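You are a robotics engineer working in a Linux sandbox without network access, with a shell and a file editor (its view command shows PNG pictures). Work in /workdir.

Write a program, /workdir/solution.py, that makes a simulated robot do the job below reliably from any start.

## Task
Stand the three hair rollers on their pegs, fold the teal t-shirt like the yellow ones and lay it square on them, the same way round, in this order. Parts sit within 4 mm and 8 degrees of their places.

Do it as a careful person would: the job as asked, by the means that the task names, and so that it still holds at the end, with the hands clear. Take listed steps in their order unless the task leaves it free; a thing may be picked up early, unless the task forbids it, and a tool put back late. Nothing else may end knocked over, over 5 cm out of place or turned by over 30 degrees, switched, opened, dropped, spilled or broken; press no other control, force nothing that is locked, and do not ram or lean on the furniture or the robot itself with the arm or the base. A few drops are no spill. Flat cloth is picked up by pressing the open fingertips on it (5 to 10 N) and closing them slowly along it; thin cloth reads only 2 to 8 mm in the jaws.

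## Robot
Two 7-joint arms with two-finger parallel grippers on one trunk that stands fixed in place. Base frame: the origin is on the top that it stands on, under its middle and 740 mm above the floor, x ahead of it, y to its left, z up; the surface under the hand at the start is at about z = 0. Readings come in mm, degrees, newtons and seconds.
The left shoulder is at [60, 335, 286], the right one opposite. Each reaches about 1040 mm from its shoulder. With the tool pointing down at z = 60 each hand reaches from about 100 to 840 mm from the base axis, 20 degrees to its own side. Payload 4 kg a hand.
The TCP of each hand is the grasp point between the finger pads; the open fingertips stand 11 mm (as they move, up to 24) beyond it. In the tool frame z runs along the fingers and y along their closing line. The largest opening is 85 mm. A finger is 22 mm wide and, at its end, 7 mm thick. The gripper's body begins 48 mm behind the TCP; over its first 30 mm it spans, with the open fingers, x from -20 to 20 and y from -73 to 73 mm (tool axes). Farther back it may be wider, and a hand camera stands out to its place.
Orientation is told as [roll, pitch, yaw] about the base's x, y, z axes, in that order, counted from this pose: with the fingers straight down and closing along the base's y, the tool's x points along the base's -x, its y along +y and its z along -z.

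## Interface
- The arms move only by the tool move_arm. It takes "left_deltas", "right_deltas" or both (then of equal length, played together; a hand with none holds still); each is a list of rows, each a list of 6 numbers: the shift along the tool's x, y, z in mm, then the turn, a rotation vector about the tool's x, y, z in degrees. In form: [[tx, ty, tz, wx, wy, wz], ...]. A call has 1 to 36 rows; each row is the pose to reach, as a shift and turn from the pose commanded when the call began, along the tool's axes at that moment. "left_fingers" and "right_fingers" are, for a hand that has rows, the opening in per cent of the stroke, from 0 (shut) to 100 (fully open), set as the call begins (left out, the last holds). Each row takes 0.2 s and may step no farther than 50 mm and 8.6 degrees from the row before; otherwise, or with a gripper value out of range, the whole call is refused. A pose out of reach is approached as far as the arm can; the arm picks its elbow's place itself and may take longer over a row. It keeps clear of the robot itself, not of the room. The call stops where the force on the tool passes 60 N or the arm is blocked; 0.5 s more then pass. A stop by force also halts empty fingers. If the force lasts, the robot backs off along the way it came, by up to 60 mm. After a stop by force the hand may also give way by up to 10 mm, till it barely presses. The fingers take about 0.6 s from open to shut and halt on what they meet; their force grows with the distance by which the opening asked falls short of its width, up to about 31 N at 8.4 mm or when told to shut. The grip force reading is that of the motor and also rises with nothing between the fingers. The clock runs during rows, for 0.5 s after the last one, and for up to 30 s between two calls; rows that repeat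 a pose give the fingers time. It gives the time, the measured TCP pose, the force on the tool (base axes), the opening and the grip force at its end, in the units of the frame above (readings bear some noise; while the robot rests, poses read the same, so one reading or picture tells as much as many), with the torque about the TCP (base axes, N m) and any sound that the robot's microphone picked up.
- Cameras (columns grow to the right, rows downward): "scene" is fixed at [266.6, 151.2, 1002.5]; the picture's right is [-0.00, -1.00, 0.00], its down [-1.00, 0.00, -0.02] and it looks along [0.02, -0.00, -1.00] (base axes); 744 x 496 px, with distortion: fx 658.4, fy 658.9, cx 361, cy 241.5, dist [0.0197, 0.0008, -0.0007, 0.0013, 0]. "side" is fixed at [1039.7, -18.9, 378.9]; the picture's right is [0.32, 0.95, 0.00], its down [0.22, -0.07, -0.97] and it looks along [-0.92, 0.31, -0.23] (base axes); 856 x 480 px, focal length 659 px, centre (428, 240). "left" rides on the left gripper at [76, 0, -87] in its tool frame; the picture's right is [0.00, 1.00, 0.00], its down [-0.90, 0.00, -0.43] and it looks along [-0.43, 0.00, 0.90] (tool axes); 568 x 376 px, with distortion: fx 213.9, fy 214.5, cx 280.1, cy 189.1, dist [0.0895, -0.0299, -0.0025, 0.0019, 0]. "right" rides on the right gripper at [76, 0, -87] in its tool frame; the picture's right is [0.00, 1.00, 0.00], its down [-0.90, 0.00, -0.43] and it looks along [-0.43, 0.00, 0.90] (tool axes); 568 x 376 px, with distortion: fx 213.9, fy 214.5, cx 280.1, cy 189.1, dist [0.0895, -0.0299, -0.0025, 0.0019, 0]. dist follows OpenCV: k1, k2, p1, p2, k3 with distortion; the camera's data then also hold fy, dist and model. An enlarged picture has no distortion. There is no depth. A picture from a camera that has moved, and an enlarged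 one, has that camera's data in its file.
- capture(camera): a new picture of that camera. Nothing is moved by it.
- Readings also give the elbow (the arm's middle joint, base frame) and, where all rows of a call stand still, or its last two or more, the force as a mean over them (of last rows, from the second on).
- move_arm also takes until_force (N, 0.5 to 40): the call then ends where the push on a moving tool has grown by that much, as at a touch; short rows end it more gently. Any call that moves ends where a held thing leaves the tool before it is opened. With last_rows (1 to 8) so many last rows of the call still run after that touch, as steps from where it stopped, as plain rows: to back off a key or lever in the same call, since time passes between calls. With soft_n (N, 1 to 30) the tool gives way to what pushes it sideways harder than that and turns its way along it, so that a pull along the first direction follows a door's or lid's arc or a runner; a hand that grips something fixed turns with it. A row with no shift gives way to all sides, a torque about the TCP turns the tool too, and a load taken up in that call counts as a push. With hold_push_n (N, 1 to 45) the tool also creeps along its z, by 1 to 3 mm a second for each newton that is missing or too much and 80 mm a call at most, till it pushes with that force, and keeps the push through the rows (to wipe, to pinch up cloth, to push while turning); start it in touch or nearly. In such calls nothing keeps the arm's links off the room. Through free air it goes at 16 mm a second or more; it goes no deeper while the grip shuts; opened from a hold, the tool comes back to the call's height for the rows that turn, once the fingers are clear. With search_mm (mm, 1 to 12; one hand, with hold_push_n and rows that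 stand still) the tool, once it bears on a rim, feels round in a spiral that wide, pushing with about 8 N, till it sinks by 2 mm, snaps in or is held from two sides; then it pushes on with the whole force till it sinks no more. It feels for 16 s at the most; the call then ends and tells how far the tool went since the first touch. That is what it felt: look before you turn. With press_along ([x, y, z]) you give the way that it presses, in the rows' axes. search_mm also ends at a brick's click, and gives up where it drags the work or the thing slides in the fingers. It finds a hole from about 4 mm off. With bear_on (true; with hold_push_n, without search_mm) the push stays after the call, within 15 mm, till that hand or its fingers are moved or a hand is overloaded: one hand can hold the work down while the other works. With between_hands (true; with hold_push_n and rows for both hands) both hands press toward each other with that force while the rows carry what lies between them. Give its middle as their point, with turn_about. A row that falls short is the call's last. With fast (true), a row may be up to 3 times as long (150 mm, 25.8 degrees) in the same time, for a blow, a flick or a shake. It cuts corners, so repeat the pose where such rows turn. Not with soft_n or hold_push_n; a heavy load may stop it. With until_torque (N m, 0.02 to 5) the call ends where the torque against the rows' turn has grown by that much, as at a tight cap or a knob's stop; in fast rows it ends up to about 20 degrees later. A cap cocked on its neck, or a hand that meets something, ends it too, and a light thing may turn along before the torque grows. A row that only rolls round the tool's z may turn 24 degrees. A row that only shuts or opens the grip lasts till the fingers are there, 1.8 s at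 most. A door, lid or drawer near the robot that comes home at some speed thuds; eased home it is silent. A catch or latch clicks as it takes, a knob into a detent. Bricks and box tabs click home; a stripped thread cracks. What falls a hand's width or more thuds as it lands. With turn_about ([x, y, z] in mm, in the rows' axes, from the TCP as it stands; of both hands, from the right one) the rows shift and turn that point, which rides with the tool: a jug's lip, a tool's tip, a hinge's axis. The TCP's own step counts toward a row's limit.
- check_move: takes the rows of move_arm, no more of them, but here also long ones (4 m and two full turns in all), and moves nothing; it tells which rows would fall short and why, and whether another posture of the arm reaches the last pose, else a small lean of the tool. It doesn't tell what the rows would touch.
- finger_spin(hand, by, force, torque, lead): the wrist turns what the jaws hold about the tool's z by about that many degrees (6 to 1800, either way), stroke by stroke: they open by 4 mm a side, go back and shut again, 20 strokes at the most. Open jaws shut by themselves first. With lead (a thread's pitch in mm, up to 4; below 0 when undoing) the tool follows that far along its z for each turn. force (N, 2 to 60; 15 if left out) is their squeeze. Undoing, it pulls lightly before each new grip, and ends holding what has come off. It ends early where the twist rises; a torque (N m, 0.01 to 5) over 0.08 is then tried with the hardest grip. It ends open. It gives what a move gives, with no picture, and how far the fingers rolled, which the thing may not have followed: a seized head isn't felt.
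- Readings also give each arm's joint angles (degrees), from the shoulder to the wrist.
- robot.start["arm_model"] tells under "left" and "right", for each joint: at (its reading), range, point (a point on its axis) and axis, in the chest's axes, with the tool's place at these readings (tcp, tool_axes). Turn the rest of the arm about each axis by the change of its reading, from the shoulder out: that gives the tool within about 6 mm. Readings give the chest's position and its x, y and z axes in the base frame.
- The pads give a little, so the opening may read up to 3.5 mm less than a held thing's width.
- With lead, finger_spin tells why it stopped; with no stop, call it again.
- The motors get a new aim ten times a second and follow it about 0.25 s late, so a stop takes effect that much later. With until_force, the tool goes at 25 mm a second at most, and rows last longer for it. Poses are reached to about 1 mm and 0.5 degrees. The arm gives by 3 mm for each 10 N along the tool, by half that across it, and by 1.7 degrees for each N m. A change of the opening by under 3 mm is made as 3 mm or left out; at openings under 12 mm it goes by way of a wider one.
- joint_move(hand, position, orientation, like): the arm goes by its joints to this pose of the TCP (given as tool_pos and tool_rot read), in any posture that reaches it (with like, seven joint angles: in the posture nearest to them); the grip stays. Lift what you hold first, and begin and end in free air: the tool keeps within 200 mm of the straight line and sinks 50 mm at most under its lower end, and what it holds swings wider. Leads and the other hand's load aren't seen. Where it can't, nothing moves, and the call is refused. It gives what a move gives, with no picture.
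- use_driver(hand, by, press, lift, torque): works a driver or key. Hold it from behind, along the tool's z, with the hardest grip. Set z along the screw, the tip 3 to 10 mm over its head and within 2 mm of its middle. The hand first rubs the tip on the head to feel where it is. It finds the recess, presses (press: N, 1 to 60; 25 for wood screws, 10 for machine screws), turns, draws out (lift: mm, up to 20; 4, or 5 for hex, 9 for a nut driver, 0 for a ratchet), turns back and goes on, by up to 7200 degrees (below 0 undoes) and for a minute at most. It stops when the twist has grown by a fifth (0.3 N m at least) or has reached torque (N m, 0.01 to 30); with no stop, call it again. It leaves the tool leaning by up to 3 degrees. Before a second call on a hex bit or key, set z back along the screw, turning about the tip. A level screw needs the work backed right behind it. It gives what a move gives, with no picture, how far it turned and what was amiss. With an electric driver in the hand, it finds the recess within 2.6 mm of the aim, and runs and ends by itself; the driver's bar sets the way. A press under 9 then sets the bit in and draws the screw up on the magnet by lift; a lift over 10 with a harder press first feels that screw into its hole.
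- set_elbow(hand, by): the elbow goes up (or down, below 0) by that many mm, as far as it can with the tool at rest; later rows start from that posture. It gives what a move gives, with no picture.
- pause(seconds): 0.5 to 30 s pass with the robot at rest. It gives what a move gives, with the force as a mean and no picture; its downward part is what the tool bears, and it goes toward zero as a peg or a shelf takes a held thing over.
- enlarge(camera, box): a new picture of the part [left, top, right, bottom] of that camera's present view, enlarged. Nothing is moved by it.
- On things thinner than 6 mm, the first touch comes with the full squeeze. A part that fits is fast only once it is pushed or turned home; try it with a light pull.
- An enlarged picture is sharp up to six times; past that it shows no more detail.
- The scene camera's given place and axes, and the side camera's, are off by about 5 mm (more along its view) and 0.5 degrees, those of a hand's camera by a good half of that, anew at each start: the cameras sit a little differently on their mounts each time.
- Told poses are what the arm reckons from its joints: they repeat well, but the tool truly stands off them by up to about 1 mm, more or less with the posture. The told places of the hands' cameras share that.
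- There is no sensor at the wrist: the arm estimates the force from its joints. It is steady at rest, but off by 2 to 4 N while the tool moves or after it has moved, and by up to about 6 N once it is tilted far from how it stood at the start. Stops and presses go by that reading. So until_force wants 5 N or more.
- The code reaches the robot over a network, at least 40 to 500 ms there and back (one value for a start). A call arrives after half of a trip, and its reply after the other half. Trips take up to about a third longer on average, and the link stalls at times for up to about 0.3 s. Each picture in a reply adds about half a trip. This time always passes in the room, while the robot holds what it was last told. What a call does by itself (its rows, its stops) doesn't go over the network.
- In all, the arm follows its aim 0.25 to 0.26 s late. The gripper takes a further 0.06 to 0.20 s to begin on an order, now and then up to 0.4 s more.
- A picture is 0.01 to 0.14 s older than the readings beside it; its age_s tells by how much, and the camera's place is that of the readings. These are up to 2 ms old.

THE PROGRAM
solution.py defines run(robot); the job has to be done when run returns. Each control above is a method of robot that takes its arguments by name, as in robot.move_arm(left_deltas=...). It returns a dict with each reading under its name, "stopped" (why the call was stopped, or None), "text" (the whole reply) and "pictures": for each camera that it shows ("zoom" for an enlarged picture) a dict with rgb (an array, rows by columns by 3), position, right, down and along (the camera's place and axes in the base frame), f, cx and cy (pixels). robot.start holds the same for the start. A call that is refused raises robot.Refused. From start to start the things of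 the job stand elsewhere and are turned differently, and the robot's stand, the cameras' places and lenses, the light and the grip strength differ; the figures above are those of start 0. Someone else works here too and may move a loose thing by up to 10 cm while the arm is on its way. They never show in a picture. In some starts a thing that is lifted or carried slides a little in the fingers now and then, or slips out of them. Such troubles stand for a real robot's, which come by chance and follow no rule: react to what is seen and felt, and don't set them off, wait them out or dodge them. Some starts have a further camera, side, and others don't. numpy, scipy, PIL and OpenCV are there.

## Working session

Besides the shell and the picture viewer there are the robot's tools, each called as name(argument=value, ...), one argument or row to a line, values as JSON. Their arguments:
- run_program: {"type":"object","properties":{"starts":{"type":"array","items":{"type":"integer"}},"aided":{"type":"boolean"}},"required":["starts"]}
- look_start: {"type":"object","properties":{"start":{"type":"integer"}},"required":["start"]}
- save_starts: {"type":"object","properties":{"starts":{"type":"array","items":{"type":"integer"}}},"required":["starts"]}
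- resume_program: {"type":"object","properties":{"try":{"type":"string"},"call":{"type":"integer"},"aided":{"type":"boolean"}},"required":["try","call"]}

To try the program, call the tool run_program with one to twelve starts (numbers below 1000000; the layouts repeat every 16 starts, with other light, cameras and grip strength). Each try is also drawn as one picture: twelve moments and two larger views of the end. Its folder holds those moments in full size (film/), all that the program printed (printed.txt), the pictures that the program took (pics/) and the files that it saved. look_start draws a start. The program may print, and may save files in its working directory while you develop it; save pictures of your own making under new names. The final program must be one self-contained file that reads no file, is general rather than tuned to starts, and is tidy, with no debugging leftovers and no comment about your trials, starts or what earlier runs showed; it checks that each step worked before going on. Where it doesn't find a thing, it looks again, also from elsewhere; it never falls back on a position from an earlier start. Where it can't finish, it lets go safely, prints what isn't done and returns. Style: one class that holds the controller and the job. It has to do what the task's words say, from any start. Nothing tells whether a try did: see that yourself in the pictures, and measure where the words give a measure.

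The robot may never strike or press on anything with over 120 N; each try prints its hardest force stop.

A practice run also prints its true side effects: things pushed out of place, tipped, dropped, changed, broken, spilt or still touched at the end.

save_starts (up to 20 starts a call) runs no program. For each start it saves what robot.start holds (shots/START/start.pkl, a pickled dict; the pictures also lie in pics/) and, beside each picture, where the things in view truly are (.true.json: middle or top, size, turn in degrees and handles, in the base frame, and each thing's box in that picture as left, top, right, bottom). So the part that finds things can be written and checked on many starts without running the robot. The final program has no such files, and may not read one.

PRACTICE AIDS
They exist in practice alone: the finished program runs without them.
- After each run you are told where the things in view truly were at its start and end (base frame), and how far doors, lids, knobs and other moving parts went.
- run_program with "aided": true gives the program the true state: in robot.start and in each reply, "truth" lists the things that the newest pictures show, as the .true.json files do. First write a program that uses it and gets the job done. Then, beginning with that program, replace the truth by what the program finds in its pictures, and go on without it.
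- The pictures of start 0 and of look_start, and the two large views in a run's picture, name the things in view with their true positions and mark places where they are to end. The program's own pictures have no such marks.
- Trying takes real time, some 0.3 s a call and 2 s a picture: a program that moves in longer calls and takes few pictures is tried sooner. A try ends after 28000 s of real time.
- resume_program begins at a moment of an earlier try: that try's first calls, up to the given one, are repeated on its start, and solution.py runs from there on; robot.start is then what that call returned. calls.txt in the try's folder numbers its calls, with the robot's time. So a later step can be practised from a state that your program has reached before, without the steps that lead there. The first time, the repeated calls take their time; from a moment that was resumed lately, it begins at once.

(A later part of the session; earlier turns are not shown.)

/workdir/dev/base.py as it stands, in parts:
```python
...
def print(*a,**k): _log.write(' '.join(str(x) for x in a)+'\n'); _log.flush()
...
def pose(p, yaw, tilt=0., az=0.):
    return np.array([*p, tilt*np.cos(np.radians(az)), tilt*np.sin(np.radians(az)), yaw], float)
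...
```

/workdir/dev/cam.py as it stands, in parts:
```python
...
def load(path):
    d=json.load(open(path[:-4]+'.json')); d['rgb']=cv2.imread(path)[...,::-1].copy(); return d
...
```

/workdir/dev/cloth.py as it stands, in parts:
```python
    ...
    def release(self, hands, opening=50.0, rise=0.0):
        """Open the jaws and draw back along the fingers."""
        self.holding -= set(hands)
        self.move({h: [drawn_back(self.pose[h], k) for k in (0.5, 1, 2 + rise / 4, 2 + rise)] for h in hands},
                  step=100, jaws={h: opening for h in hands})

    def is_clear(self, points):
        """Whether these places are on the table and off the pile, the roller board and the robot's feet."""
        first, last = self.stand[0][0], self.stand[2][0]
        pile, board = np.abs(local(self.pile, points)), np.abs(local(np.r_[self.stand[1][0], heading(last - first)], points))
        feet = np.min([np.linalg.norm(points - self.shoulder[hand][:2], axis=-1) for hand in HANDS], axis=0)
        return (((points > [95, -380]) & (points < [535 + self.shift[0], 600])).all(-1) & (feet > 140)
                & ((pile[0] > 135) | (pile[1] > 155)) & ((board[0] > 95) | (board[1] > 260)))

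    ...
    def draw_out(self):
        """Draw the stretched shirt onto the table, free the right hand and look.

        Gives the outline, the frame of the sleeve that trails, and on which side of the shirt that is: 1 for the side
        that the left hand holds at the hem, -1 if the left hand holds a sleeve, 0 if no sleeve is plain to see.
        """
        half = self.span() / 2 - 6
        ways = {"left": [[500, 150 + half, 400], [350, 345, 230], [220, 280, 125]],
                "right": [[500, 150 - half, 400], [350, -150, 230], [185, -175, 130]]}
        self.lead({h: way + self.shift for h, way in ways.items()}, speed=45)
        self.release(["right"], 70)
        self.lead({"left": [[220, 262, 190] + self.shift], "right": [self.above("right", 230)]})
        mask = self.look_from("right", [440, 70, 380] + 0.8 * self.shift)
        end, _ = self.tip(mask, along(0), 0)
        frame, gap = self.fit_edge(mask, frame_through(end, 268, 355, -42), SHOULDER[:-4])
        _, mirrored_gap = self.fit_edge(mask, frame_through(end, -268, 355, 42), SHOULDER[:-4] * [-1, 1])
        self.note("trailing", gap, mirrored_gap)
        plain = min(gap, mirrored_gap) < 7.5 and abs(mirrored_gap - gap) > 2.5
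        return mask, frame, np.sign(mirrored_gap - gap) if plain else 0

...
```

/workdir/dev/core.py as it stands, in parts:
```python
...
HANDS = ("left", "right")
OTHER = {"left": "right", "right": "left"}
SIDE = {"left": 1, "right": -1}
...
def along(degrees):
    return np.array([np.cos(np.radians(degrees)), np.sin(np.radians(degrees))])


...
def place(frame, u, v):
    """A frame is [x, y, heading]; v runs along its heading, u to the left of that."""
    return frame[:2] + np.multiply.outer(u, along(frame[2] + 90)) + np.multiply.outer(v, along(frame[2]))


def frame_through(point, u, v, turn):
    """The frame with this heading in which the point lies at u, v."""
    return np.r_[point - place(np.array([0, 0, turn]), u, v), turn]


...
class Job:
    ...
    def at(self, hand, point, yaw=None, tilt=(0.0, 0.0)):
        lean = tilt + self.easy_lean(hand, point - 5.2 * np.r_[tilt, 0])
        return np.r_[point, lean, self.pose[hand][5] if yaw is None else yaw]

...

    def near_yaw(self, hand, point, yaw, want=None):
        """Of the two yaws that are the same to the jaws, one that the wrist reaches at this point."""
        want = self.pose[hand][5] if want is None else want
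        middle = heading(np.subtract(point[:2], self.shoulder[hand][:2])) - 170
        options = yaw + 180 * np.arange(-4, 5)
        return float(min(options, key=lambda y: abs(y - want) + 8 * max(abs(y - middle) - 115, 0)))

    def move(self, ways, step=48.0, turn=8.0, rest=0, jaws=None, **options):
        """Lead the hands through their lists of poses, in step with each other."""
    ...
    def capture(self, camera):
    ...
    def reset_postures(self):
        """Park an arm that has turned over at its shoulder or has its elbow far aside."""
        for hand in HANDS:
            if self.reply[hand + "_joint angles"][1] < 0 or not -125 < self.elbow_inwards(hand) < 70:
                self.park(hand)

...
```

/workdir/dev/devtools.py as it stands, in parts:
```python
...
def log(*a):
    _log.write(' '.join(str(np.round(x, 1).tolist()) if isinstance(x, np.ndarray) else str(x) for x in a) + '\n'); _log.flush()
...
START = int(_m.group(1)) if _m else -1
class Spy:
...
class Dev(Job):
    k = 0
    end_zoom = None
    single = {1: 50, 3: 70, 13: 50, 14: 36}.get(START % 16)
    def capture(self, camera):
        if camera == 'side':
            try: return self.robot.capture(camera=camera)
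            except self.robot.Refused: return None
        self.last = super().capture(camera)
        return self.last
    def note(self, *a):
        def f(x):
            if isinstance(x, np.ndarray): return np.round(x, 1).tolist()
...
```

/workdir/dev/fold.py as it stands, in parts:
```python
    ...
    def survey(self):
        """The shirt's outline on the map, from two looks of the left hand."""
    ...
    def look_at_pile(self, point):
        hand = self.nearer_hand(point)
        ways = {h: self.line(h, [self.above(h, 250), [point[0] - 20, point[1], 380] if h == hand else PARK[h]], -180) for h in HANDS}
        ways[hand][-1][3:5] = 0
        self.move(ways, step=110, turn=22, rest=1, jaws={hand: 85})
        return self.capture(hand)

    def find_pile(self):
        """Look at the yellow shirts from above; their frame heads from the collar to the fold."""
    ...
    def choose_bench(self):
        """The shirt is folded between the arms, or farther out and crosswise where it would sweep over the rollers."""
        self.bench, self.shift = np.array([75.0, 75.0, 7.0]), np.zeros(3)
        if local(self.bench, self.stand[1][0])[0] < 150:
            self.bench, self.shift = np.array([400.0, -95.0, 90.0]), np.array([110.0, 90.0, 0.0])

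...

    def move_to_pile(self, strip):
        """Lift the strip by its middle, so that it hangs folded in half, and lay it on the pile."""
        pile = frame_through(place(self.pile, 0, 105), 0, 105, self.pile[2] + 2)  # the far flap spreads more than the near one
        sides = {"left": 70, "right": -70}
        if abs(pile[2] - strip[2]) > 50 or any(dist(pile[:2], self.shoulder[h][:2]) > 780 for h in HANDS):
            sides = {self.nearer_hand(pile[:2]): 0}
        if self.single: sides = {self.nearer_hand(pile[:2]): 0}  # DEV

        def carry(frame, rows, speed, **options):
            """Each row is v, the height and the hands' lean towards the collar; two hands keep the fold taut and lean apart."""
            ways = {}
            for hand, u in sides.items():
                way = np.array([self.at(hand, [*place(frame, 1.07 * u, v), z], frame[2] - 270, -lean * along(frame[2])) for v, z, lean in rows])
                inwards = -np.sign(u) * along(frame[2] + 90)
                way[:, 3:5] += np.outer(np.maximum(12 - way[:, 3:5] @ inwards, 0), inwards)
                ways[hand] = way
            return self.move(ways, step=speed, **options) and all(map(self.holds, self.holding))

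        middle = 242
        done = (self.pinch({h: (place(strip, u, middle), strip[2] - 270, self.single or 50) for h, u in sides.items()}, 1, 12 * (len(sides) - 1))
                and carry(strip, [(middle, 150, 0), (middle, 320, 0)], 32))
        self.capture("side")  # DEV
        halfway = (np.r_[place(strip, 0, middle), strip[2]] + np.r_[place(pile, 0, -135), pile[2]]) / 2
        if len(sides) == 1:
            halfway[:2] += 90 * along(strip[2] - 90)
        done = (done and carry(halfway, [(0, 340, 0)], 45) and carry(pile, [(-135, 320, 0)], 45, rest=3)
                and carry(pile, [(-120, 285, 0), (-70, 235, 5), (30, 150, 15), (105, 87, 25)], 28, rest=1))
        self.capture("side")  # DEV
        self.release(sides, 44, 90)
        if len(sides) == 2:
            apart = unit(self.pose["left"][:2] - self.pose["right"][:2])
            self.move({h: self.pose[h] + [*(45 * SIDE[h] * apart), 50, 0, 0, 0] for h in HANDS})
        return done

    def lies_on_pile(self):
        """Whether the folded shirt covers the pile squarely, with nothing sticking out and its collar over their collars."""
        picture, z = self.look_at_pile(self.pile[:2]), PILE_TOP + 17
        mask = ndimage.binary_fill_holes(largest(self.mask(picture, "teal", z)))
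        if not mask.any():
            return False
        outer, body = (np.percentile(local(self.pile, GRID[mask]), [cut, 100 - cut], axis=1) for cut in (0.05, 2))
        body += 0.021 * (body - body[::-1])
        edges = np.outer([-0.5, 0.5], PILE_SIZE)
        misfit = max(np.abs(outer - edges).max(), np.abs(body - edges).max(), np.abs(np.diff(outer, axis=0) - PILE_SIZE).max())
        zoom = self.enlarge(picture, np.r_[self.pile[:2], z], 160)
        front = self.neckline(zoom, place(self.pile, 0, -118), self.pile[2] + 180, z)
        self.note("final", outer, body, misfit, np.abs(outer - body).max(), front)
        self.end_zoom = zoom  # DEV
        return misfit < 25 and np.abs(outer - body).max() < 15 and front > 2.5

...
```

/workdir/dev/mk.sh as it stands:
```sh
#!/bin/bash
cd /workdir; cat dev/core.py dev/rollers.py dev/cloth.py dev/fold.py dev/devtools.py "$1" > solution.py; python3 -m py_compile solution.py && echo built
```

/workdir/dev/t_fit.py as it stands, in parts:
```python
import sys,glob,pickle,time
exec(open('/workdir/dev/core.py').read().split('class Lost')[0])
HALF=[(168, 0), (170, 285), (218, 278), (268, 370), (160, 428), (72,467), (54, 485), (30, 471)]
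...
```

View /workdir/shots/8/pics/000_scene.png

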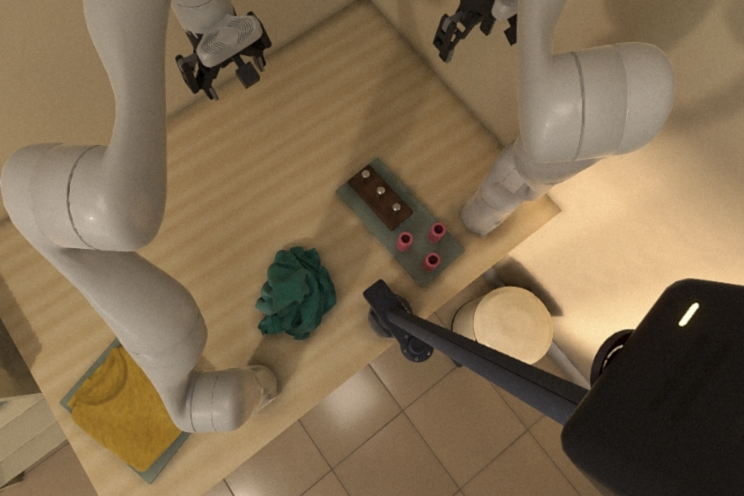

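```bash
cd /workdir; mkdir -p dev/old028; cp dev/{core,rollers,cloth,fold,devtools}.py dev/old028/
python3 - <<'E'
import re
p='/workdir/dev/core.py'; s=open(p).read()
s=s.replace('''    def near_yaw(self, hand, point, yaw, want=None):''','''    def within_reach(self, hand, pose):
        """The pose with the least change of lean that keeps the wrist in reach and the hand in front of the other arm's foot."""
        changes = np.mgrid[-70:71:2, -70:71:2].reshape(2, -1).T
        leans = np.radians(pose[3:5] + changes)
        size = np.linalg.norm(leans, axis=1, keepdims=True)
        back = np.c_[-leans * np.sinc(size / np.pi), np.cos(size)]
        cost = np.linalg.norm(changes, axis=1) + np.maximum(np.linalg.norm(pose[:3] + 310 * back - self.shoulder[hand], axis=1) - 708, 0)
        for length, gap in ((150, 120), (310, 140)):
            off = (pose[:3] + length * back - self.shoulder[OTHER[hand]])[:, :2] * [1, SIDE[hand]]
            cost += 2 * np.maximum(gap - np.linalg.norm(np.maximum(off, 0), axis=1), 0)
        return pose + np.r_[0, 0, 0, changes[cost.argmin()], 0]

    def near_yaw(self, hand, point, yaw, want=None):''')
open(p,'w').write(s)
p='/workdir/dev/fold.py'; s=open(p).read()
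a=s.index('    def move_to_pile'); b=s.index('    def lies_on_pile')
s=s[:a]+'''    def move_to_pile(self, strip):
        """Lift the strip by its middle, so that it hangs folded in half, and lay it on the pile."""
        pile = frame_through(place(self.pile, 0, 105), 0, 105, self.pile[2] + 2)  # the far flap spreads more than the near one
        left = np.sign(along(pile[2])[0])
        sides = {"left": left, "right": -left}

        def carry(frame, rows, speed, spread=75, **options):
            """Each row is v, the height and the hands' lean towards the collar; the hands keep the fold taut and lean apart."""
            ways = {}
            for hand, side in sides.items():
                way = np.array([self.at(hand, [*place(frame, side * spread, v), z], frame[2] - 270, -lean * along(frame[2])) for v, z, lean in rows])
                inwards = -side * along(frame[2] + 90)
                way[:, 3:5] += np.outer(np.maximum(12 - way[:, 3:5] @ inwards, 0), inwards)
                ways[hand] = [self.within_reach(hand, pose) for pose in way]
            return self.move(ways, step=speed, **options) and all(map(self.holds, self.holding))

        middle = 242
        if not self.pinch({h: (place(strip, 70 * side, middle), strip[2] - 270, 50) for h, side in sides.items()}, 1, 12 * left):
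            return False
        halfway = (np.r_[place(strip, 0, middle), strip[2]] + np.r_[place(pile, 0, -135), pile[2]]) / 2
        if not (carry(strip, [(middle, 150, 0), (middle, 320, 0)], 32)
                and carry(halfway, [(0, 340, 0)], 45) and carry(pile, [(-135, 320, 0)], 45, rest=3)):
            raise RuntimeError("the shirt did not get to the pile")
        self.capture("side")  # DEV
        carry(pile, [(-120, 285, 0), (-70, 235, 5), (30, 150, 15), (105, 87, 25)], 28, rest=1)
        self.capture("side")  # DEV
        self.release(HANDS, 44, 90)
        carry(pile, [(0, 250, 0)], 48, spread=115)
        return True

'''+s[b:]
open(p,'w').write(s)
p='/workdir/dev/cloth.py'; s=open(p).read()
s=s.replace('''        plain = min(gap, mirrored_gap) < 7.5 and abs(mirrored_gap - gap) > 2.5
        return mask, frame, np.sign(mirrored_gap - gap) if plain else 0''','''        if gap < min(6, mirrored_gap - 2.5) and self.is_clear(place(frame, 114, 400)):
            return mask, frame, 1
        return mask, frame, -1 if mirrored_gap < min(7.5, gap - 2.5) else 0''')
open(p,'w').write(s)
p='/workdir/dev/devtools.py'; s=open(p).read()
s=s.replace("    single = {1: 50, 3: 70, 13: 50, 14: 36}.get(START % 16)\n","")
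open(p,'w').write(s)
E
cat > dev/x10.py <<'E'

def run(robot):
    j = Dev(Spy(robot))
    try:
        j.robot.cap = 200
        j.reset_postures()
        j.stand = [(np.array(p), True) for p in ([[188, -162], [243, -158], [296, -155]] if START % 16 == 8 else [[250, 350], [260, 400], [270, 450]])]
        j.choose_bench(); j.find_pile(); j.survey(); j.find_pile()
        j.holds = lambda *a: True
        pinch = j.pinch
        j.pinch = lambda g, z, s: pinch(g, 20 if START % 16 == 8 else 130, s)
        j.move_to_pile(np.array([418., -65, 91]) if START % 16 == 8 else np.array([110., 80, 7]))
        j.look_at_pile(j.pile[:2]); j.survey()
    except (RuntimeError, TimeoutError) as e:
        log('FAILED', e); print(e)
E
dev/mk.sh dev/x10.py
python3 - <<'E'
import sys,pickle,numpy as np
sys.path.insert(0,'/workdir')
import os; os.chdir('/tmp')
import solution as S
class R: start=pickle.load(open('/workdir/shots/8/start.pkl','rb'))
j=S.Job(R); 
for pile,strip in (([187,537,196.],[418,-65,91.]),([313,-271,-8.],[110,80,7.]),([383,-175,8.],[110,80,7.])):
    j.pile=np.array(pile)
    def mv(ways,**k):
        for i in range(len(ways['left'])): print(*[np.round(ways[h][i]).astype(int) for h in ways])
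        return True
    j.move=mv; j.pinch=lambda *a:True; j.capture=lambda c:None; j.release=lambda *a:None
    j.move_to_pile(np.array(strip)); print()
E
```

```text
built
[ 489  178  150  -12    0 -179] [ 339  176  150   12    0 -179]
[ 489  178  320  -12    0 -179] [ 339  176  320   12    0 -179]
[ 408  441  340   -7  -10 -126] [ 320  319  340    7   18 -126]
[291 654 320   4 -11 -72] [337 511 320  15  47 -72]
[277 649 285   4 -11 -72] [323 506 285  14  43 -72]
[229 633 235   8 -10 -72] [276 491 235  13  35 -72]
[134 603 150  18  -7 -72] [181 460 150  -5  21 -72]
[ 63 579  87  28  -4 -72] [109 437  87 -30  23 -72]
[150 650 250   4 -11 -72] [221 431 250   0  23 -72]

[ 341  184  150    1  -12 -263] [ 359   35  150   -1   12 -263]
[ 341  184  320   -3  -13 -263] [ 359   35  320   -1   12 -263]
[ 264   -1  340    0  -12 -270] [ 265 -151  340  -11   12 -270]
[ 186 -186  320   -5  -12 -276] [ 170 -335  320  -33   16 -276]
[ 201 -188  285   -4  -12 -276] [ 185 -337  285  -35   16 -276]
[ 251 -193  235   -6  -11 -276] [ 235 -342  235  -23   14 -276]
[ 350 -203  150  -16  -10 -276] [ 335 -352  150  -14   14 -276]
[ 425 -211   87  -18  -10 -276] [ 409 -360   87  -24   15 -276]
[ 325 -160  250   -1  -12 -276] [ 301 -389  250  -12   13 -276]

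[ 341  184  150    1  -12 -263] [ 359   35  150   -1   12 -263]
[ 341  184  320   -3  -13 -263] [ 359   35  320   -1   12 -263]
[ 289   28  340    2  -12 -262] [ 311 -120  340   -6   11 -262]
[ 238 -128  320    2  -12 -260] [ 264 -276  320  -27    7 -260]
[ 252 -126  285    2  -12 -260] [ 278 -273  285  -22    8 -260]
[ 302 -117  235   -3  -13 -260] [ 328 -265  235   -9   11 -260]
[ 400 -100  150  -13  -14 -260] [ 426 -247  150  -17    9 -260]
[ 474  -87   87  -23  -16 -260] [ 500 -234   87  -27    7 -260]
[ 364  -65  250    2  -12 -260] [ 404 -292  250   -2   12 -260]
```

```bash
cd /workdir; sed -i 's/((150, 120), (310, 140))/((150, 95), (310, 140))/' dev/core.py; dev/mk.sh dev/x10.py
```

```text
built
```

run_program(
  starts=[8,24,2,9],
  aided=true,
)

```text
start 8: the program ran to its end; ended at 68 s after 31 calls; force stops 0; side effects: none; picture: runs/029_start8/film.png
truly, at the start (base frame, mm): roller stand middle [241.0, -157.0, 39.0], turned -86.0 degrees; hair roller middle [115.0, -130.0, 39.0], turned -86.0 degrees; hair roller middle [87.0, -203.0, 39.0], turned -86.0 degrees; hair roller middle [40.0, -148.0, 39.0], turned -86.0 degrees; teal t-shirt middle [174.0, 143.0, 36.0], its own corners (two of the hem, then the upper outer ends) [[247.0, 139.0, 3.0], [162.0, 122.0, 20.0], [158.0, 244.0, 1.0], [228.0, 66.0, 1.0]], the middle of its top edge [81.0, 191.0, 3.0], 17% lying open; roller board middle [169.0, -162.0, 4.0], turned -86.0 degrees
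truly, at the end (base frame, mm): roller stand middle [241.0, -157.0, 39.0], turned -86.0 degrees; hair roller middle [115.0, -130.0, 39.0], turned -86.0 degrees; hair roller middle [87.0, -203.0, 39.0], turned -86.0 degrees; hair roller middle [40.0, -148.0, 39.0], turned -86.0 degrees; teal t-shirt middle [174.0, 143.0, 36.0], its own corners (two of the hem, then the upper outer ends) [[247.0, 139.0, 3.0], [162.0, 122.0, 20.0], [158.0, 244.0, 1.0], [228.0, 66.0, 1.0]], the middle of its top edge [81.0, 191.0, 3.0], 17% lying open; roller board middle [169.0, -162.0, 4.0], turned -86.0 degrees

start 24: the program ran to its end; ended at 57 s after 32 calls; force stops 0; side effects: none; picture: runs/029_start24/film.png
truly, at the start (base frame, mm): roller stand middle [241.0, -157.0, 39.0], turned -86.0 degrees; hair roller middle [115.0, -130.0, 39.0], turned -86.0 degrees; hair roller middle [87.0, -203.0, 39.0], turned -86.0 degrees; hair roller middle [40.0, -148.0, 39.0], turned -86.0 degrees; teal t-shirt middle [174.0, 143.0, 36.0], its own corners (two of the hem, then the upper outer ends) [[247.0, 139.0, 3.0], [162.0, 122.0, 20.0], [158.0, 244.0, 1.0], [228.0, 66.0, 1.0]], the middle of its top edge [81.0, 191.0, 3.0], 17% lying open; roller board middle [169.0, -162.0, 4.0], turned -86.0 degrees
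truly, at the end (base frame, mm): roller stand middle [241.0, -157.0, 39.0], turned -86.0 degrees; hair roller middle [115.0, -130.0, 39.0], turned -86.0 degrees; hair roller middle [87.0, -203.0, 39.0], turned -86.0 degrees; hair roller middle [40.0, -148.0, 39.0], turned -86.0 degrees; teal t-shirt middle [174.0, 143.0, 36.0], its own corners (two of the hem, then the upper outer ends) [[247.0, 139.0, 3.0], [162.0, 122.0, 20.0], [158.0, 244.0, 1.0], [228.0, 66.0, 1.0]], the middle of its top edge [81.0, 191.0, 3.0], 17% lying open; roller board middle [169.0, -162.0, 4.0], turned -86.0 degrees

start 2: the program ran to its end; ended at 42 s after 29 calls; force stops 0; side effects: none; picture: runs/029_start2/film.png
truly, at the start (base frame, mm): roller stand middle [238.0, 374.0, 39.0], turned 110.0 degrees; hair roller middle [366.0, 383.0, 39.0], turned 110.0 degrees; hair roller middle [373.0, 461.0, 39.0], turned 110.0 degrees; hair roller middle [433.0, 421.0, 39.0], turned 110.0 degrees; teal t-shirt middle [318.0, 93.0, 36.0], its own corners (two of the hem, then the upper outer ends) [[391.0, 89.0, 3.0], [306.0, 72.0, 20.0], [303.0, 194.0, 1.0], [372.0, 16.0, 1.0]], the middle of its top edge [225.0, 141.0, 3.0], 16% lying open; roller board middle [305.0, 398.0, 4.0], turned 110.0 degrees; folded yellow t-shirt middle [380.0, -248.0, 39.0], turned 102.0 degrees; folded yellow t-shirt middle [370.0, -261.0, 18.0], turned 100.0 degrees; linen board middle [376.0, -252.0, 4.0], turned 101.0 degrees
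truly, at the end (base frame, mm): roller stand middle [238.0, 374.0, 39.0], turned 110.0 degrees; hair roller middle [366.0, 383.0, 39.0], turned 110.0 degrees; hair roller middle [373.0, 461.0, 39.0], turned 110.0 degrees; hair roller middle [433.0, 421.0, 39.0], turned 110.0 degrees; teal t-shirt middle [318.0, 93.0, 36.0], its own corners (two of the hem, then the upper outer ends) [[391.0, 89.0, 3.0], [306.0, 72.0, 20.0], [303.0, 194.0, 1.0], [372.0, 16.0, 1.0]], the middle of its top edge [225.0, 141.0, 3.0], 16% lying open; folded yellow t-shirt middle [380.0, -248.0, 39.0], turned 102.0 degrees; folded yellow t-shirt middle [370.0, -261.0, 18.0], turned 100.0 degrees; linen board middle [376.0, -252.0, 4.0], turned 101.0 degrees; roller board middle [305.0, 398.0, 4.0], turned 110.0 degrees

start 9: the program ran to its end; ended at 57 s after 32 calls; force stops 0; side effects: none; picture: runs/029_start9/film.png
truly, at the start (base frame, mm): roller stand middle [239.0, 382.0, 39.0], turned 108.0 degrees; hair roller middle [368.0, 387.0, 39.0], turned 108.0 degrees; hair roller middle [377.0, 465.0, 39.0], turned 108.0 degrees; hair roller middle [436.0, 424.0, 39.0], turned 108.0 degrees; teal t-shirt middle [326.0, 107.0, 36.0], its own corners (two of the hem, then the upper outer ends) [[253.0, 111.0, 3.0], [338.0, 128.0, 20.0], [342.0, 6.0, 1.0], [272.0, 184.0, 1.0]], the middle of its top edge [419.0, 59.0, 3.0], 17% lying open; folded yellow t-shirt middle [333.0, -184.0, 39.0], turned 112.0 degrees; roller board middle [307.0, 404.0, 4.0], turned 108.0 degrees; folded yellow t-shirt middle [325.0, -195.0, 18.0], turned 109.0 degrees; linen board middle [329.0, -189.0, 4.0], turned 111.0 degrees
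truly, at the end (base frame, mm): roller stand middle [239.0, 382.0, 39.0], turned 108.0 degrees; hair roller middle [368.0, 387.0, 39.0], turned 108.0 degrees; hair roller middle [377.0, 465.0, 39.0], turned 108.0 degrees; hair roller middle [436.0, 424.0, 39.0], turned 108.0 degrees; teal t-shirt middle [326.0, 107.0, 36.0], its own corners (two of the hem, then the upper outer ends) [[253.0, 111.0, 3.0], [338.0, 128.0, 20.0], [342.0, 6.0, 1.0], [272.0, 184.0, 1.0]], the middle of its top edge [419.0, 59.0, 3.0], 17% lying open; folded yellow t-shirt middle [333.0, -184.0, 39.0], turned 112.0 degrees; folded yellow t-shirt middle [325.0, -195.0, 18.0], turned 109.0 degrees; linen board middle [329.0, -189.0, 4.0], turned 111.0 degrees; roller board middle [307.0, 404.0, 4.0], turned 108.0 degrees
```

```bash
cd /workdir; for s in 8 24; do echo s$s; tail -19 runs/029_start$s/log.txt | cut -c1-330; done; for s in 2 9; do echo s$s; grep -c "reach\|stopped" runs/029_start$s/log.txt;  grep "reach\|stopped\|FAIL" runs/029_start$s/log.txt; done; ls runs/029_start8/pics runs/029_start24/pics
```

```text
s8
view 2 
#14 move n=7 t=34.1 dt=3.0 real=3 L 487,179,70 F-0,-1,-0 w50.4 E319,185 J30,45,22,91,-21,60,-1 R 339,174,68 F-1,-0,-1 w49.9 E229,-66 J58,48,-15,82,30,50,-86 
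#15 move n=2 t=35.2 dt=1.1 real=1 L 488,179,44 F0,-0,-0 w50.4 E331,181 J30,47,21,92,-22,57,0 R 339,174,42 F-1,0,-0 w50.4 E231,-55 J59,50,-14,83,30,47,-87 
#16 move n=3 t=36.4 dt=1.2 real=1 L 488,179,48 F0,-0,-1 w0.0 E330,182 J30,47,21,92,-22,57,-0 R 339,174,46 F1,1,-1 w0.0 E231,-57 J59,50,-14,83,30,47,-87 
#17 move n=10 t=40.9 dt=4.5 real=6 L 490,179,319 F-1,-1,-1 w0.0 E265,301 J10,30,-13,66,2,96,-23 R 337,176,318 F-1,1,-1 w0.0 E194,-128 J58,36,-19,58,23,85,-74 
#18 move n=7 t=43.7 dt=2.8 real=3 L 412,439,340 F0,-0,1 w0.0 E163,371 J-19,15,5,84,-7,92,-30 R 321,319,337 F-1,-0,-2 w0.0 E222,-77 J58,46,-31,39,25,80,-24 
#19 move n=11 t=47.3 dt=3.6 real=4 L 299,653,321 F1,-0,1 w0.0 E157,429 J-43,19,24,84,-16,88,-38 R 339,510,316 F-3,-1,0 w0.0 E233,-23 J62,57,-36,38,42,43,19 
#20 capture side [[247, 139, 3], [162, 122, 20], [158, 244, 1], [228, 66, 1]] [81, 191, 3] 0.17
#21 move n=15 t=51.1 dt=3.8 real=3 L 70,584,87 F1,-1,1 w0.0 E24,538 J-98,30,25,133,-46,50,54 R 114,440,88 F1,0,1 w0.0 E242,21 J64,71,-47,46,28,53,18  right hand out of reach, approached as far as the arm can: row 14 (row 14: the arm would meet the robot's body; short by 6.0 mm and 1.0 degrees)
#22 capture side [[247, 139, 3], [162, 122, 20], [158, 244, 1], [228, 66, 1]] [81, 191, 3] 0.17
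#23 move n=4 t=53.2 dt=2.1 real=2 L 58,585,109 F2,-2,1 w44.9 E28,518 J-98,26,27,131,-41,54,50 R 116,441,87 F1,3,-2 w43.7 E241,22 J64,71,-47,46,28,54,18  right hand out of reach, approached as far as the arm can: row 3 (row 3: the arm would meet the robot's body; short by 24.0 mm and 0.0 degrees)
#24 move n=5 t=55.1 dt=1.9 real=3 L 158,652,250 F-1,-3,0 w44.9 E162,426 J-40,19,50,102,-18,78,-11 R 224,432,250 F0,-2,-2 w43.9 E212,-4 J66,59,-41,32,33,71,21 
#25 move n=13 t=59.4 dt=4.3 real=5 L 172,539,379 F2,0,-0 w84.9 E-4,280 J-42,-11,15,103,3,88,57 R 368,-299,379 F0,0,0 w43.9 E109,-316 J23,7,20,87,-2,97,-2 
#26 capture left [[247, 139, 3], [162, 122, 20], [158, 244, 1], [228, 66, 1]] [81, 191, 3] 0.17
#27 move n=2 t=62.0 dt=2.6 real=2 L 174,539,380 F0,-0,1 w84.9 E58,336 J-43,0,19,95,0,100,62 R 367,-300,379 F0,0,1 w84.9 E108,-316 J23,6,20,88,-2,96,-2 
#28 move n=5 t=65.9 dt=3.9 real=3 L 386,242,398 F2,1,1 w84.9 E109,334 J2,7,-15,83,2,95,-100 R 367,-300,379 F0,0,1 w84.9 E108,-316 J23,6,20,88,-2,96,-2 
#29 capture left [[247, 139, 3], [162, 122, 20], [158, 244, 1], [228, 66, 1]] [81, 191, 3] 0.17
#30 move n=5 t=68.0 dt=2.1 real=1 L 410,43,288 F1,-0,1 w84.9 E207,268 J25,22,-21,83,8,76,-129 R 367,-300,379 F0,0,2 w84.9 E108,-316 J23,6,20,88,-2,96,-2 
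#31 capture left [[247, 139, 3], [162, 122, 20], [158, 244, 1], [228, 66, 1]] [81, 191, 3] 0.17
s24
view 3 
#15 move n=7 t=27.3 dt=3.0 real=2 L 487,177,72 F-0,1,1 w50.4 E317,183 J31,44,23,92,-22,60,-0 R 341,175,71 F-0,2,-1 w49.9 E279,-87 J49,52,-32,82,45,56,-96 
#16 move n=2 t=28.3 dt=1.0 real=1 L 487,177,46 F-0,0,0 w50.4 E330,179 J30,47,22,92,-23,57,0 R 341,175,45 F1,-1,0 w49.9 E282,-76 J50,54,-31,83,46,53,-98 
#17 move n=3 t=29.4 dt=1.1 real=2 L 487,177,50 F1,0,-0 w0.0 E327,180 J30,46,22,92,-22,58,0 R 341,176,49 F0,1,-1 w0.0 E282,-78 J50,53,-31,83,46,53,-98 
#18 move n=10 t=33.0 dt=3.6 real=4 L 489,178,322 F1,-0,-0 w0.0 E265,304 J9,30,-14,66,2,96,-23 R 338,175,321 F0,2,-1 w0.0 E234,-138 J49,38,-39,58,35,89,-81 
#19 move n=8 t=35.2 dt=2.2 real=3 L 409,442,341 F0,-0,0 w0.0 E160,373 J-20,15,4,84,-7,91,-29 R 321,321,340 F0,-0,0 w0.0 E248,-77 J55,49,-48,38,40,84,-28 
#20 move n=11 t=38.0 dt=2.8 real=3 L 296,656,320 F-0,-1,0 w0.0 E157,433 J-44,19,24,83,-15,89,-38 R 338,514,321 F0,-1,0 w0.0 E254,-25 J59,60,-50,39,58,45,13 
#21 capture side [[247, 139, 3], [162, 122, 20], [158, 244, 1], [228, 66, 1]] [81, 191, 3] 0.17
#22 move n=15 t=42.5 dt=4.5 real=4 L 65,586,88 F1,-2,-1 w0.0 E24,537 J-98,30,24,132,-44,50,52 R 109,443,88 F1,-0,-0 w0.0 E241,36 J65,77,-61,36,42,65,15 
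#23 capture side [[247, 139, 3], [162, 122, 20], [158, 244, 1], [228, 66, 1]] [81, 191, 3] 0.17
#24 move n=4 t=44.2 dt=1.7 real=1 L 65,586,88 F-0,-1,-2 w43.9 E24,536 J-98,30,24,132,-44,50,52 R 109,444,89 F1,2,-1 w44.4 E241,35 J65,76,-61,36,42,65,15 stopped in row 4 (right hand): the arm was blocked (arm near the robot's body); the commanded pose is now the  right hand out of reach, approached as far as the arm can: row 4 (
#25 move n=5 t=46.2 dt=2.0 real=2 L 155,656,250 F-0,-2,0 w43.9 E163,432 J-42,20,50,102,-18,78,-9 R 223,436,249 F1,0,-1 w44.4 E229,-2 J64,62,-55,33,47,73,17 
#26 move n=13 t=49.7 dt=3.5 real=3 L 169,543,380 F-0,0,-0 w85.2 E-4,279 J-42,-11,16,103,3,88,58 R 360,-300,381 F1,1,-1 w44.4 E101,-327 J12,6,8,88,-1,97,-5 
#27 capture left [[247, 139, 3], [162, 122, 20], [158, 244, 1], [228, 66, 1]] [81, 191, 3] 0.17
#28 move n=2 t=50.8 dt=1.1 real=1 L 170,543,380 F-0,0,-2 w85.2 E60,338 J-43,0,20,95,-0,100,64 R 361,-300,381 F1,-1,-2 w85.2 E102,-327 J12,6,8,88,-1,97,-4 
#29 move n=5 t=54.6 dt=3.8 real=5 L 386,244,400 F0,1,0 w85.2 E106,334 J1,6,-15,83,2,95,-99 R 360,-300,381 F1,-1,-2 w85.2 E102,-327 J12,6,8,88,-1,97,-4 
#30 capture left [[247, 139, 3], [162, 122, 20], [158, 244, 1], [228, 66, 1]] [81, 191, 3] 0.17
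#31 move n=5 t=56.4 dt=1.8 real=1 L 411,45,290 F-0,1,0 w85.2 E206,270 J24,22,-21,84,8,76,-129 R 360,-300,381 F1,-0,-2 w85.2 E102,-327 J12,6,8,88,-1,97,-5 
#32 capture left [[247, 139, 3], [162, 122, 20], [158, 244, 1], [228, 66, 1]] [81, 191, 3] 0.17
s2
0
s9
0
runs/029_start24/pics:
000_left.json
000_left.png
000_right.json
000_right.png
000_scene.json
000_scene.png
000_side.json
000_side.png
001_scene.json
001_scene.png
003_left.json
003_left.png
006_left.json
006_left.png
007_zoom.json
007_zoom.png
012_left.json
012_left.png
015_left.json
015_left.png
017_left.json
017_left.png
026_side.json
026_side.png
029_side.json
029_side.png
035_left.json
035_left.png
038_left.json
038_left.png
041_left.json
041_left.png

runs/029_start8/pics:
000_left.json
000_left.png
000_right.json
000_right.png
000_scene.json
000_scene.png
000_side.json
000_side.png
003_scene.json
003_scene.png
005_left.json
005_left.png
006_zoom.json
006_zoom.png
012_left.json
012_left.png
015_left.json
015_left.png
017_left.json
017_left.png
027_side.json
027_side.png
030_side.json
030_side.png
035_left.json
035_left.png
039_left.json
039_left.png
041_left.json
041_left.png
```

View /workdir/runs/029_start24/film.png

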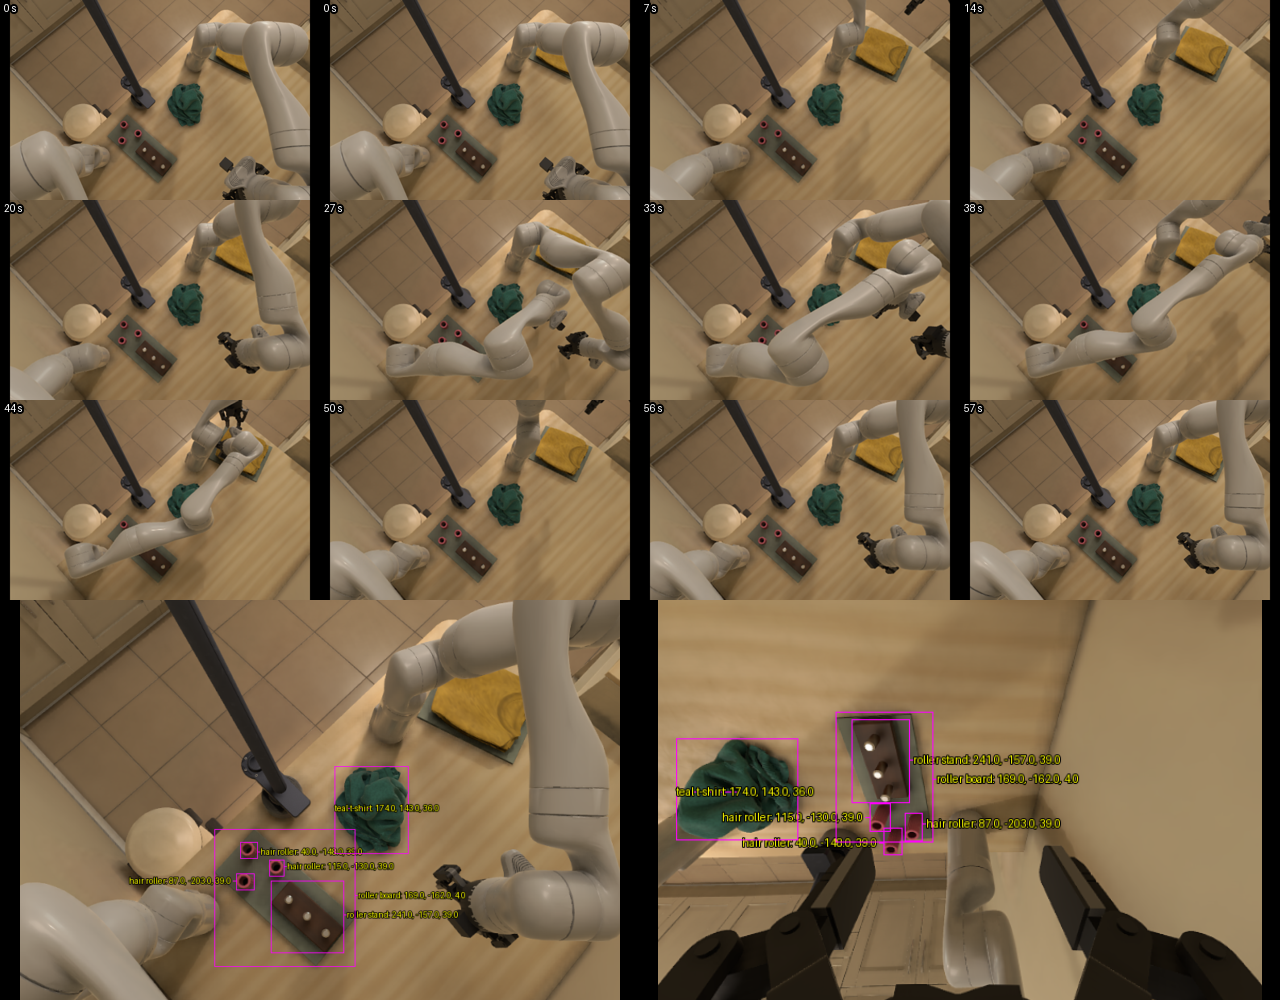

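```bash
cd /workdir; sed -i 's/((150, 95), (310, 140))/((150, 120), (310, 140))/' dev/core.py; dev/mk.sh dev/x10.py; sed -n 1,3p runs/029_start24/calls.txt | cut -c1-400;  sed -n 20,26p runs/029_start24/calls.txt | cut -c1-400; cat runs/029_start24/printed.txt | head; cat runs/029_start24/pics/007_zoom.json
```

```text
built
1 0.1 s capture
2 4.7 s move_arm
3 4.8 s capture
20 38.0 s move_arm
21 38.1 s capture
22 42.5 s move_arm
23 42.6 s capture
24 44.2 s move_arm
25 46.2 s move_arm
26 49.7 s move_arm
{"position": [246.0, 540.3, 465.9], "right": [-0.0017, -1.0, 0.0007], "down": [-0.9028, 0.0018, 0.4302], "along": [-0.4302, -0.0, -0.9028], "f": 465.6, "cx": 288.8, "cy": 370.1, "age_s": 0.047}
```

run_program(
  starts=[8,24,40],
  aided=true,
)

```text
start 8: the program ran to its end; ended at 67 s after 31 calls; force stops 0; side effects: none; picture: runs/030_start8/film.png
truly, at the start (base frame, mm): roller stand middle [241.0, -157.0, 39.0], turned -86.0 degrees; hair roller middle [115.0, -130.0, 39.0], turned -86.0 degrees; hair roller middle [87.0, -203.0, 39.0], turned -86.0 degrees; hair roller middle [40.0, -148.0, 39.0], turned -86.0 degrees; teal t-shirt middle [174.0, 143.0, 36.0], its own corners (two of the hem, then the upper outer ends) [[247.0, 139.0, 3.0], [162.0, 122.0, 20.0], [158.0, 244.0, 1.0], [228.0, 66.0, 1.0]], the middle of its top edge [81.0, 191.0, 3.0], 17% lying open; roller board middle [169.0, -162.0, 4.0], turned -86.0 degrees
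truly, at the end (base frame, mm): roller stand middle [241.0, -157.0, 39.0], turned -86.0 degrees; hair roller middle [115.0, -130.0, 39.0], turned -86.0 degrees; hair roller middle [87.0, -203.0, 39.0], turned -86.0 degrees; hair roller middle [40.0, -148.0, 39.0], turned -86.0 degrees; teal t-shirt middle [174.0, 143.0, 36.0], its own corners (two of the hem, then the upper outer ends) [[247.0, 139.0, 3.0], [162.0, 122.0, 20.0], [158.0, 244.0, 1.0], [228.0, 66.0, 1.0]], the middle of its top edge [81.0, 191.0, 3.0], 17% lying open; roller board middle [169.0, -162.0, 4.0], turned -86.0 degrees

start 24: the program ran to its end; ended at 59 s after 32 calls; force stops 0; side effects: none; picture: runs/030_start24/film.png
truly, at the start (base frame, mm): roller stand middle [241.0, -157.0, 39.0], turned -86.0 degrees; hair roller middle [115.0, -130.0, 39.0], turned -86.0 degrees; hair roller middle [87.0, -203.0, 39.0], turned -86.0 degrees; hair roller middle [40.0, -148.0, 39.0], turned -86.0 degrees; teal t-shirt middle [174.0, 143.0, 36.0], its own corners (two of the hem, then the upper outer ends) [[247.0, 139.0, 3.0], [162.0, 122.0, 20.0], [158.0, 244.0, 1.0], [228.0, 66.0, 1.0]], the middle of its top edge [81.0, 191.0, 3.0], 17% lying open; roller board middle [169.0, -162.0, 4.0], turned -86.0 degrees
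truly, at the end (base frame, mm): roller stand middle [241.0, -157.0, 39.0], turned -86.0 degrees; hair roller middle [115.0, -130.0, 39.0], turned -86.0 degrees; hair roller middle [87.0, -203.0, 39.0], turned -86.0 degrees; hair roller middle [40.0, -148.0, 39.0], turned -86.0 degrees; teal t-shirt middle [174.0, 143.0, 36.0], its own corners (two of the hem, then the upper outer ends) [[247.0, 139.0, 3.0], [162.0, 122.0, 20.0], [158.0, 244.0, 1.0], [228.0, 66.0, 1.0]], the middle of its top edge [81.0, 191.0, 3.0], 17% lying open; roller board middle [169.0, -162.0, 4.0], turned -86.0 degrees

start 40: the program ran to its end; ended at 70 s after 31 calls; force stops 0; side effects: none; picture: runs/030_start40/film.png
truly, at the start (base frame, mm): roller stand middle [241.0, -158.0, 39.0], turned -86.0 degrees; hair roller middle [115.0, -131.0, 39.0], turned -86.0 degrees; hair roller middle [87.0, -204.0, 39.0], turned -86.0 degrees; hair roller middle [40.0, -148.0, 39.0], turned -86.0 degrees; teal t-shirt middle [174.0, 143.0, 36.0], its own corners (two of the hem, then the upper outer ends) [[247.0, 139.0, 3.0], [162.0, 122.0, 20.0], [158.0, 244.0, 1.0], [228.0, 66.0, 1.0]], the middle of its top edge [81.0, 191.0, 3.0], 17% lying open; roller board middle [169.0, -162.0, 4.0], turned -86.0 degrees
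truly, at the end (base frame, mm): roller stand middle [241.0, -158.0, 39.0], turned -86.0 degrees; hair roller middle [115.0, -131.0, 39.0], turned -86.0 degrees; hair roller middle [87.0, -204.0, 39.0], turned -86.0 degrees; hair roller middle [40.0, -148.0, 39.0], turned -86.0 degrees; teal t-shirt middle [174.0, 143.0, 36.0], its own corners (two of the hem, then the upper outer ends) [[247.0, 139.0, 3.0], [162.0, 122.0, 20.0], [158.0, 244.0, 1.0], [228.0, 66.0, 1.0]], the middle of its top edge [81.0, 191.0, 3.0], 17% lying open; roller board middle [169.0, -162.0, 4.0], turned -86.0 degrees
```

```bash
cd /workdir; for s in 8 24 40; do echo s$s; grep "^#" runs/030_start$s/log.txt | tail -13 | head -8 | grep -v capture | cut -c1-420; done; python3 - <<'E'
import cv2,glob,numpy as np
ims=[cv2.imread(f) for s in (8,24) for f in sorted(glob.glob(f'/workdir/runs/030_start{s}/pics/*side.png'))[1:3]]
ims=[cv2.resize(i,(800,450)) for i in ims]
cv2.imwrite('/tmp/a.png',np.vstack([np.hstack(ims[:2]),np.hstack(ims[2:])]))
E
```

```text
s8
#19 move n=11 t=45.4 dt=2.9 real=2 L 297,655,319 F1,-1,1 w0.0 E162,430 J-42,20,27,84,-16,89,-38 R 345,513,319 F-2,-2,-0 w0.0 E232,-23 J62,57,-34,38,41,41,20 
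#21 move n=15 t=49.3 dt=3.9 real=3 L 69,579,86 F2,-1,1 w0.0 E32,542 J-96,30,28,134,-47,51,56 R 116,439,86 F1,-0,1 w0.0 E262,23 J61,76,-52,39,22,60,27 
#23 move n=4 t=52.2 dt=2.9 real=2 L 26,584,167 F2,-2,1 w44.9 E39,475 J-96,20,35,124,-32,66,44 R 155,407,162 F2,-1,1 w43.9 E285,-12 J56,68,-53,42,19,66,27 
#24 move n=4 t=54.7 dt=2.5 real=2 L 156,651,248 F0,-2,0 w44.9 E136,429 J-50,17,38,103,-15,76,-16 R 228,434,248 F0,1,2 w43.9 E210,-4 J66,59,-39,33,33,70,22 
#25 move n=13 t=59.1 dt=4.4 real=3 L 173,538,379 F1,-1,-0 w84.9 E9,269 J-54,-11,6,103,1,88,60 R 361,-300,380 F1,0,1 w43.9 E101,-317 J26,6,23,88,-2,96,-3 
s24
#20 move n=11 t=37.4 dt=3.6 real=3 L 296,657,319 F1,-2,-0 w0.0 E160,434 J-44,20,25,83,-16,89,-37 R 339,514,321 F-1,1,-0 w0.0 E254,-25 J59,60,-50,38,58,45,13 
#22 move n=15 t=41.1 dt=3.7 real=3 L 67,584,86 F-1,-1,1 w0.0 E28,542 J-97,30,26,132,-46,51,54 R 109,444,88 F-0,-1,-1 w0.0 E286,18 J58,81,-69,39,37,62,22 
#24 move n=4 t=43.7 dt=2.6 real=2 L 24,592,167 F1,-1,-0 w43.9 E35,479 J-97,20,33,123,-32,66,43 R 153,410,161 F2,-2,0 w44.4 E315,-17 J52,74,-70,42,34,67,22 
#25 move n=4 t=46.2 dt=2.5 real=2 L 154,655,248 F0,-1,1 w43.9 E145,434 J-48,18,41,102,-16,77,-13 R 221,436,250 F0,1,0 w44.4 E229,-3 J64,62,-55,34,48,72,16 
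#26 move n=13 t=50.5 dt=4.3 real=3 L 169,543,379 F0,0,0 w85.2 E8,273 J-52,-11,9,103,2,88,60 R 360,-300,380 F0,0,-2 w44.4 E100,-328 J11,5,6,88,-0,96,-5 
s40
#19 move n=11 t=46.1 dt=3.7 real=3 L 300,648,320 F-1,-1,-2 w0.0 E162,427 J-41,19,27,84,-16,89,-37 R 342,504,320 F0,-2,-3 w0.0 E231,-25 J62,57,-35,38,40,44,19 
#21 move n=15 t=50.5 dt=4.4 real=4 L 70,581,87 F0,-1,0 w0.0 E36,543 J-95,30,28,132,-45,52,54 R 111,438,86 F2,-2,-1 w0.0 E269,19 J60,76,-51,40,17,58,28 
#23 move n=4 t=53.6 dt=3.1 real=3 L 27,588,168 F1,-1,-2 w44.7 E41,479 J-95,20,35,123,-32,67,44 R 154,405,159 F1,-1,-1 w44.7 E296,-18 J54,69,-54,44,17,64,27 
#24 move n=4 t=56.3 dt=2.7 real=4 L 158,650,249 F-0,-1,-2 w44.7 E137,428 J-49,17,38,103,-15,76,-14 R 222,429,249 F1,-1,-0 w44.7 E211,-5 J66,59,-39,33,31,71,20 
#25 move n=13 t=60.8 dt=4.5 real=3 L 172,537,379 F0,-1,-2 w84.7 E8,270 J-53,-11,7,103,1,88,60 R 360,-300,380 F-0,-1,-1 w44.7 E101,-316 J27,6,24,88,-2,97,-3 
```

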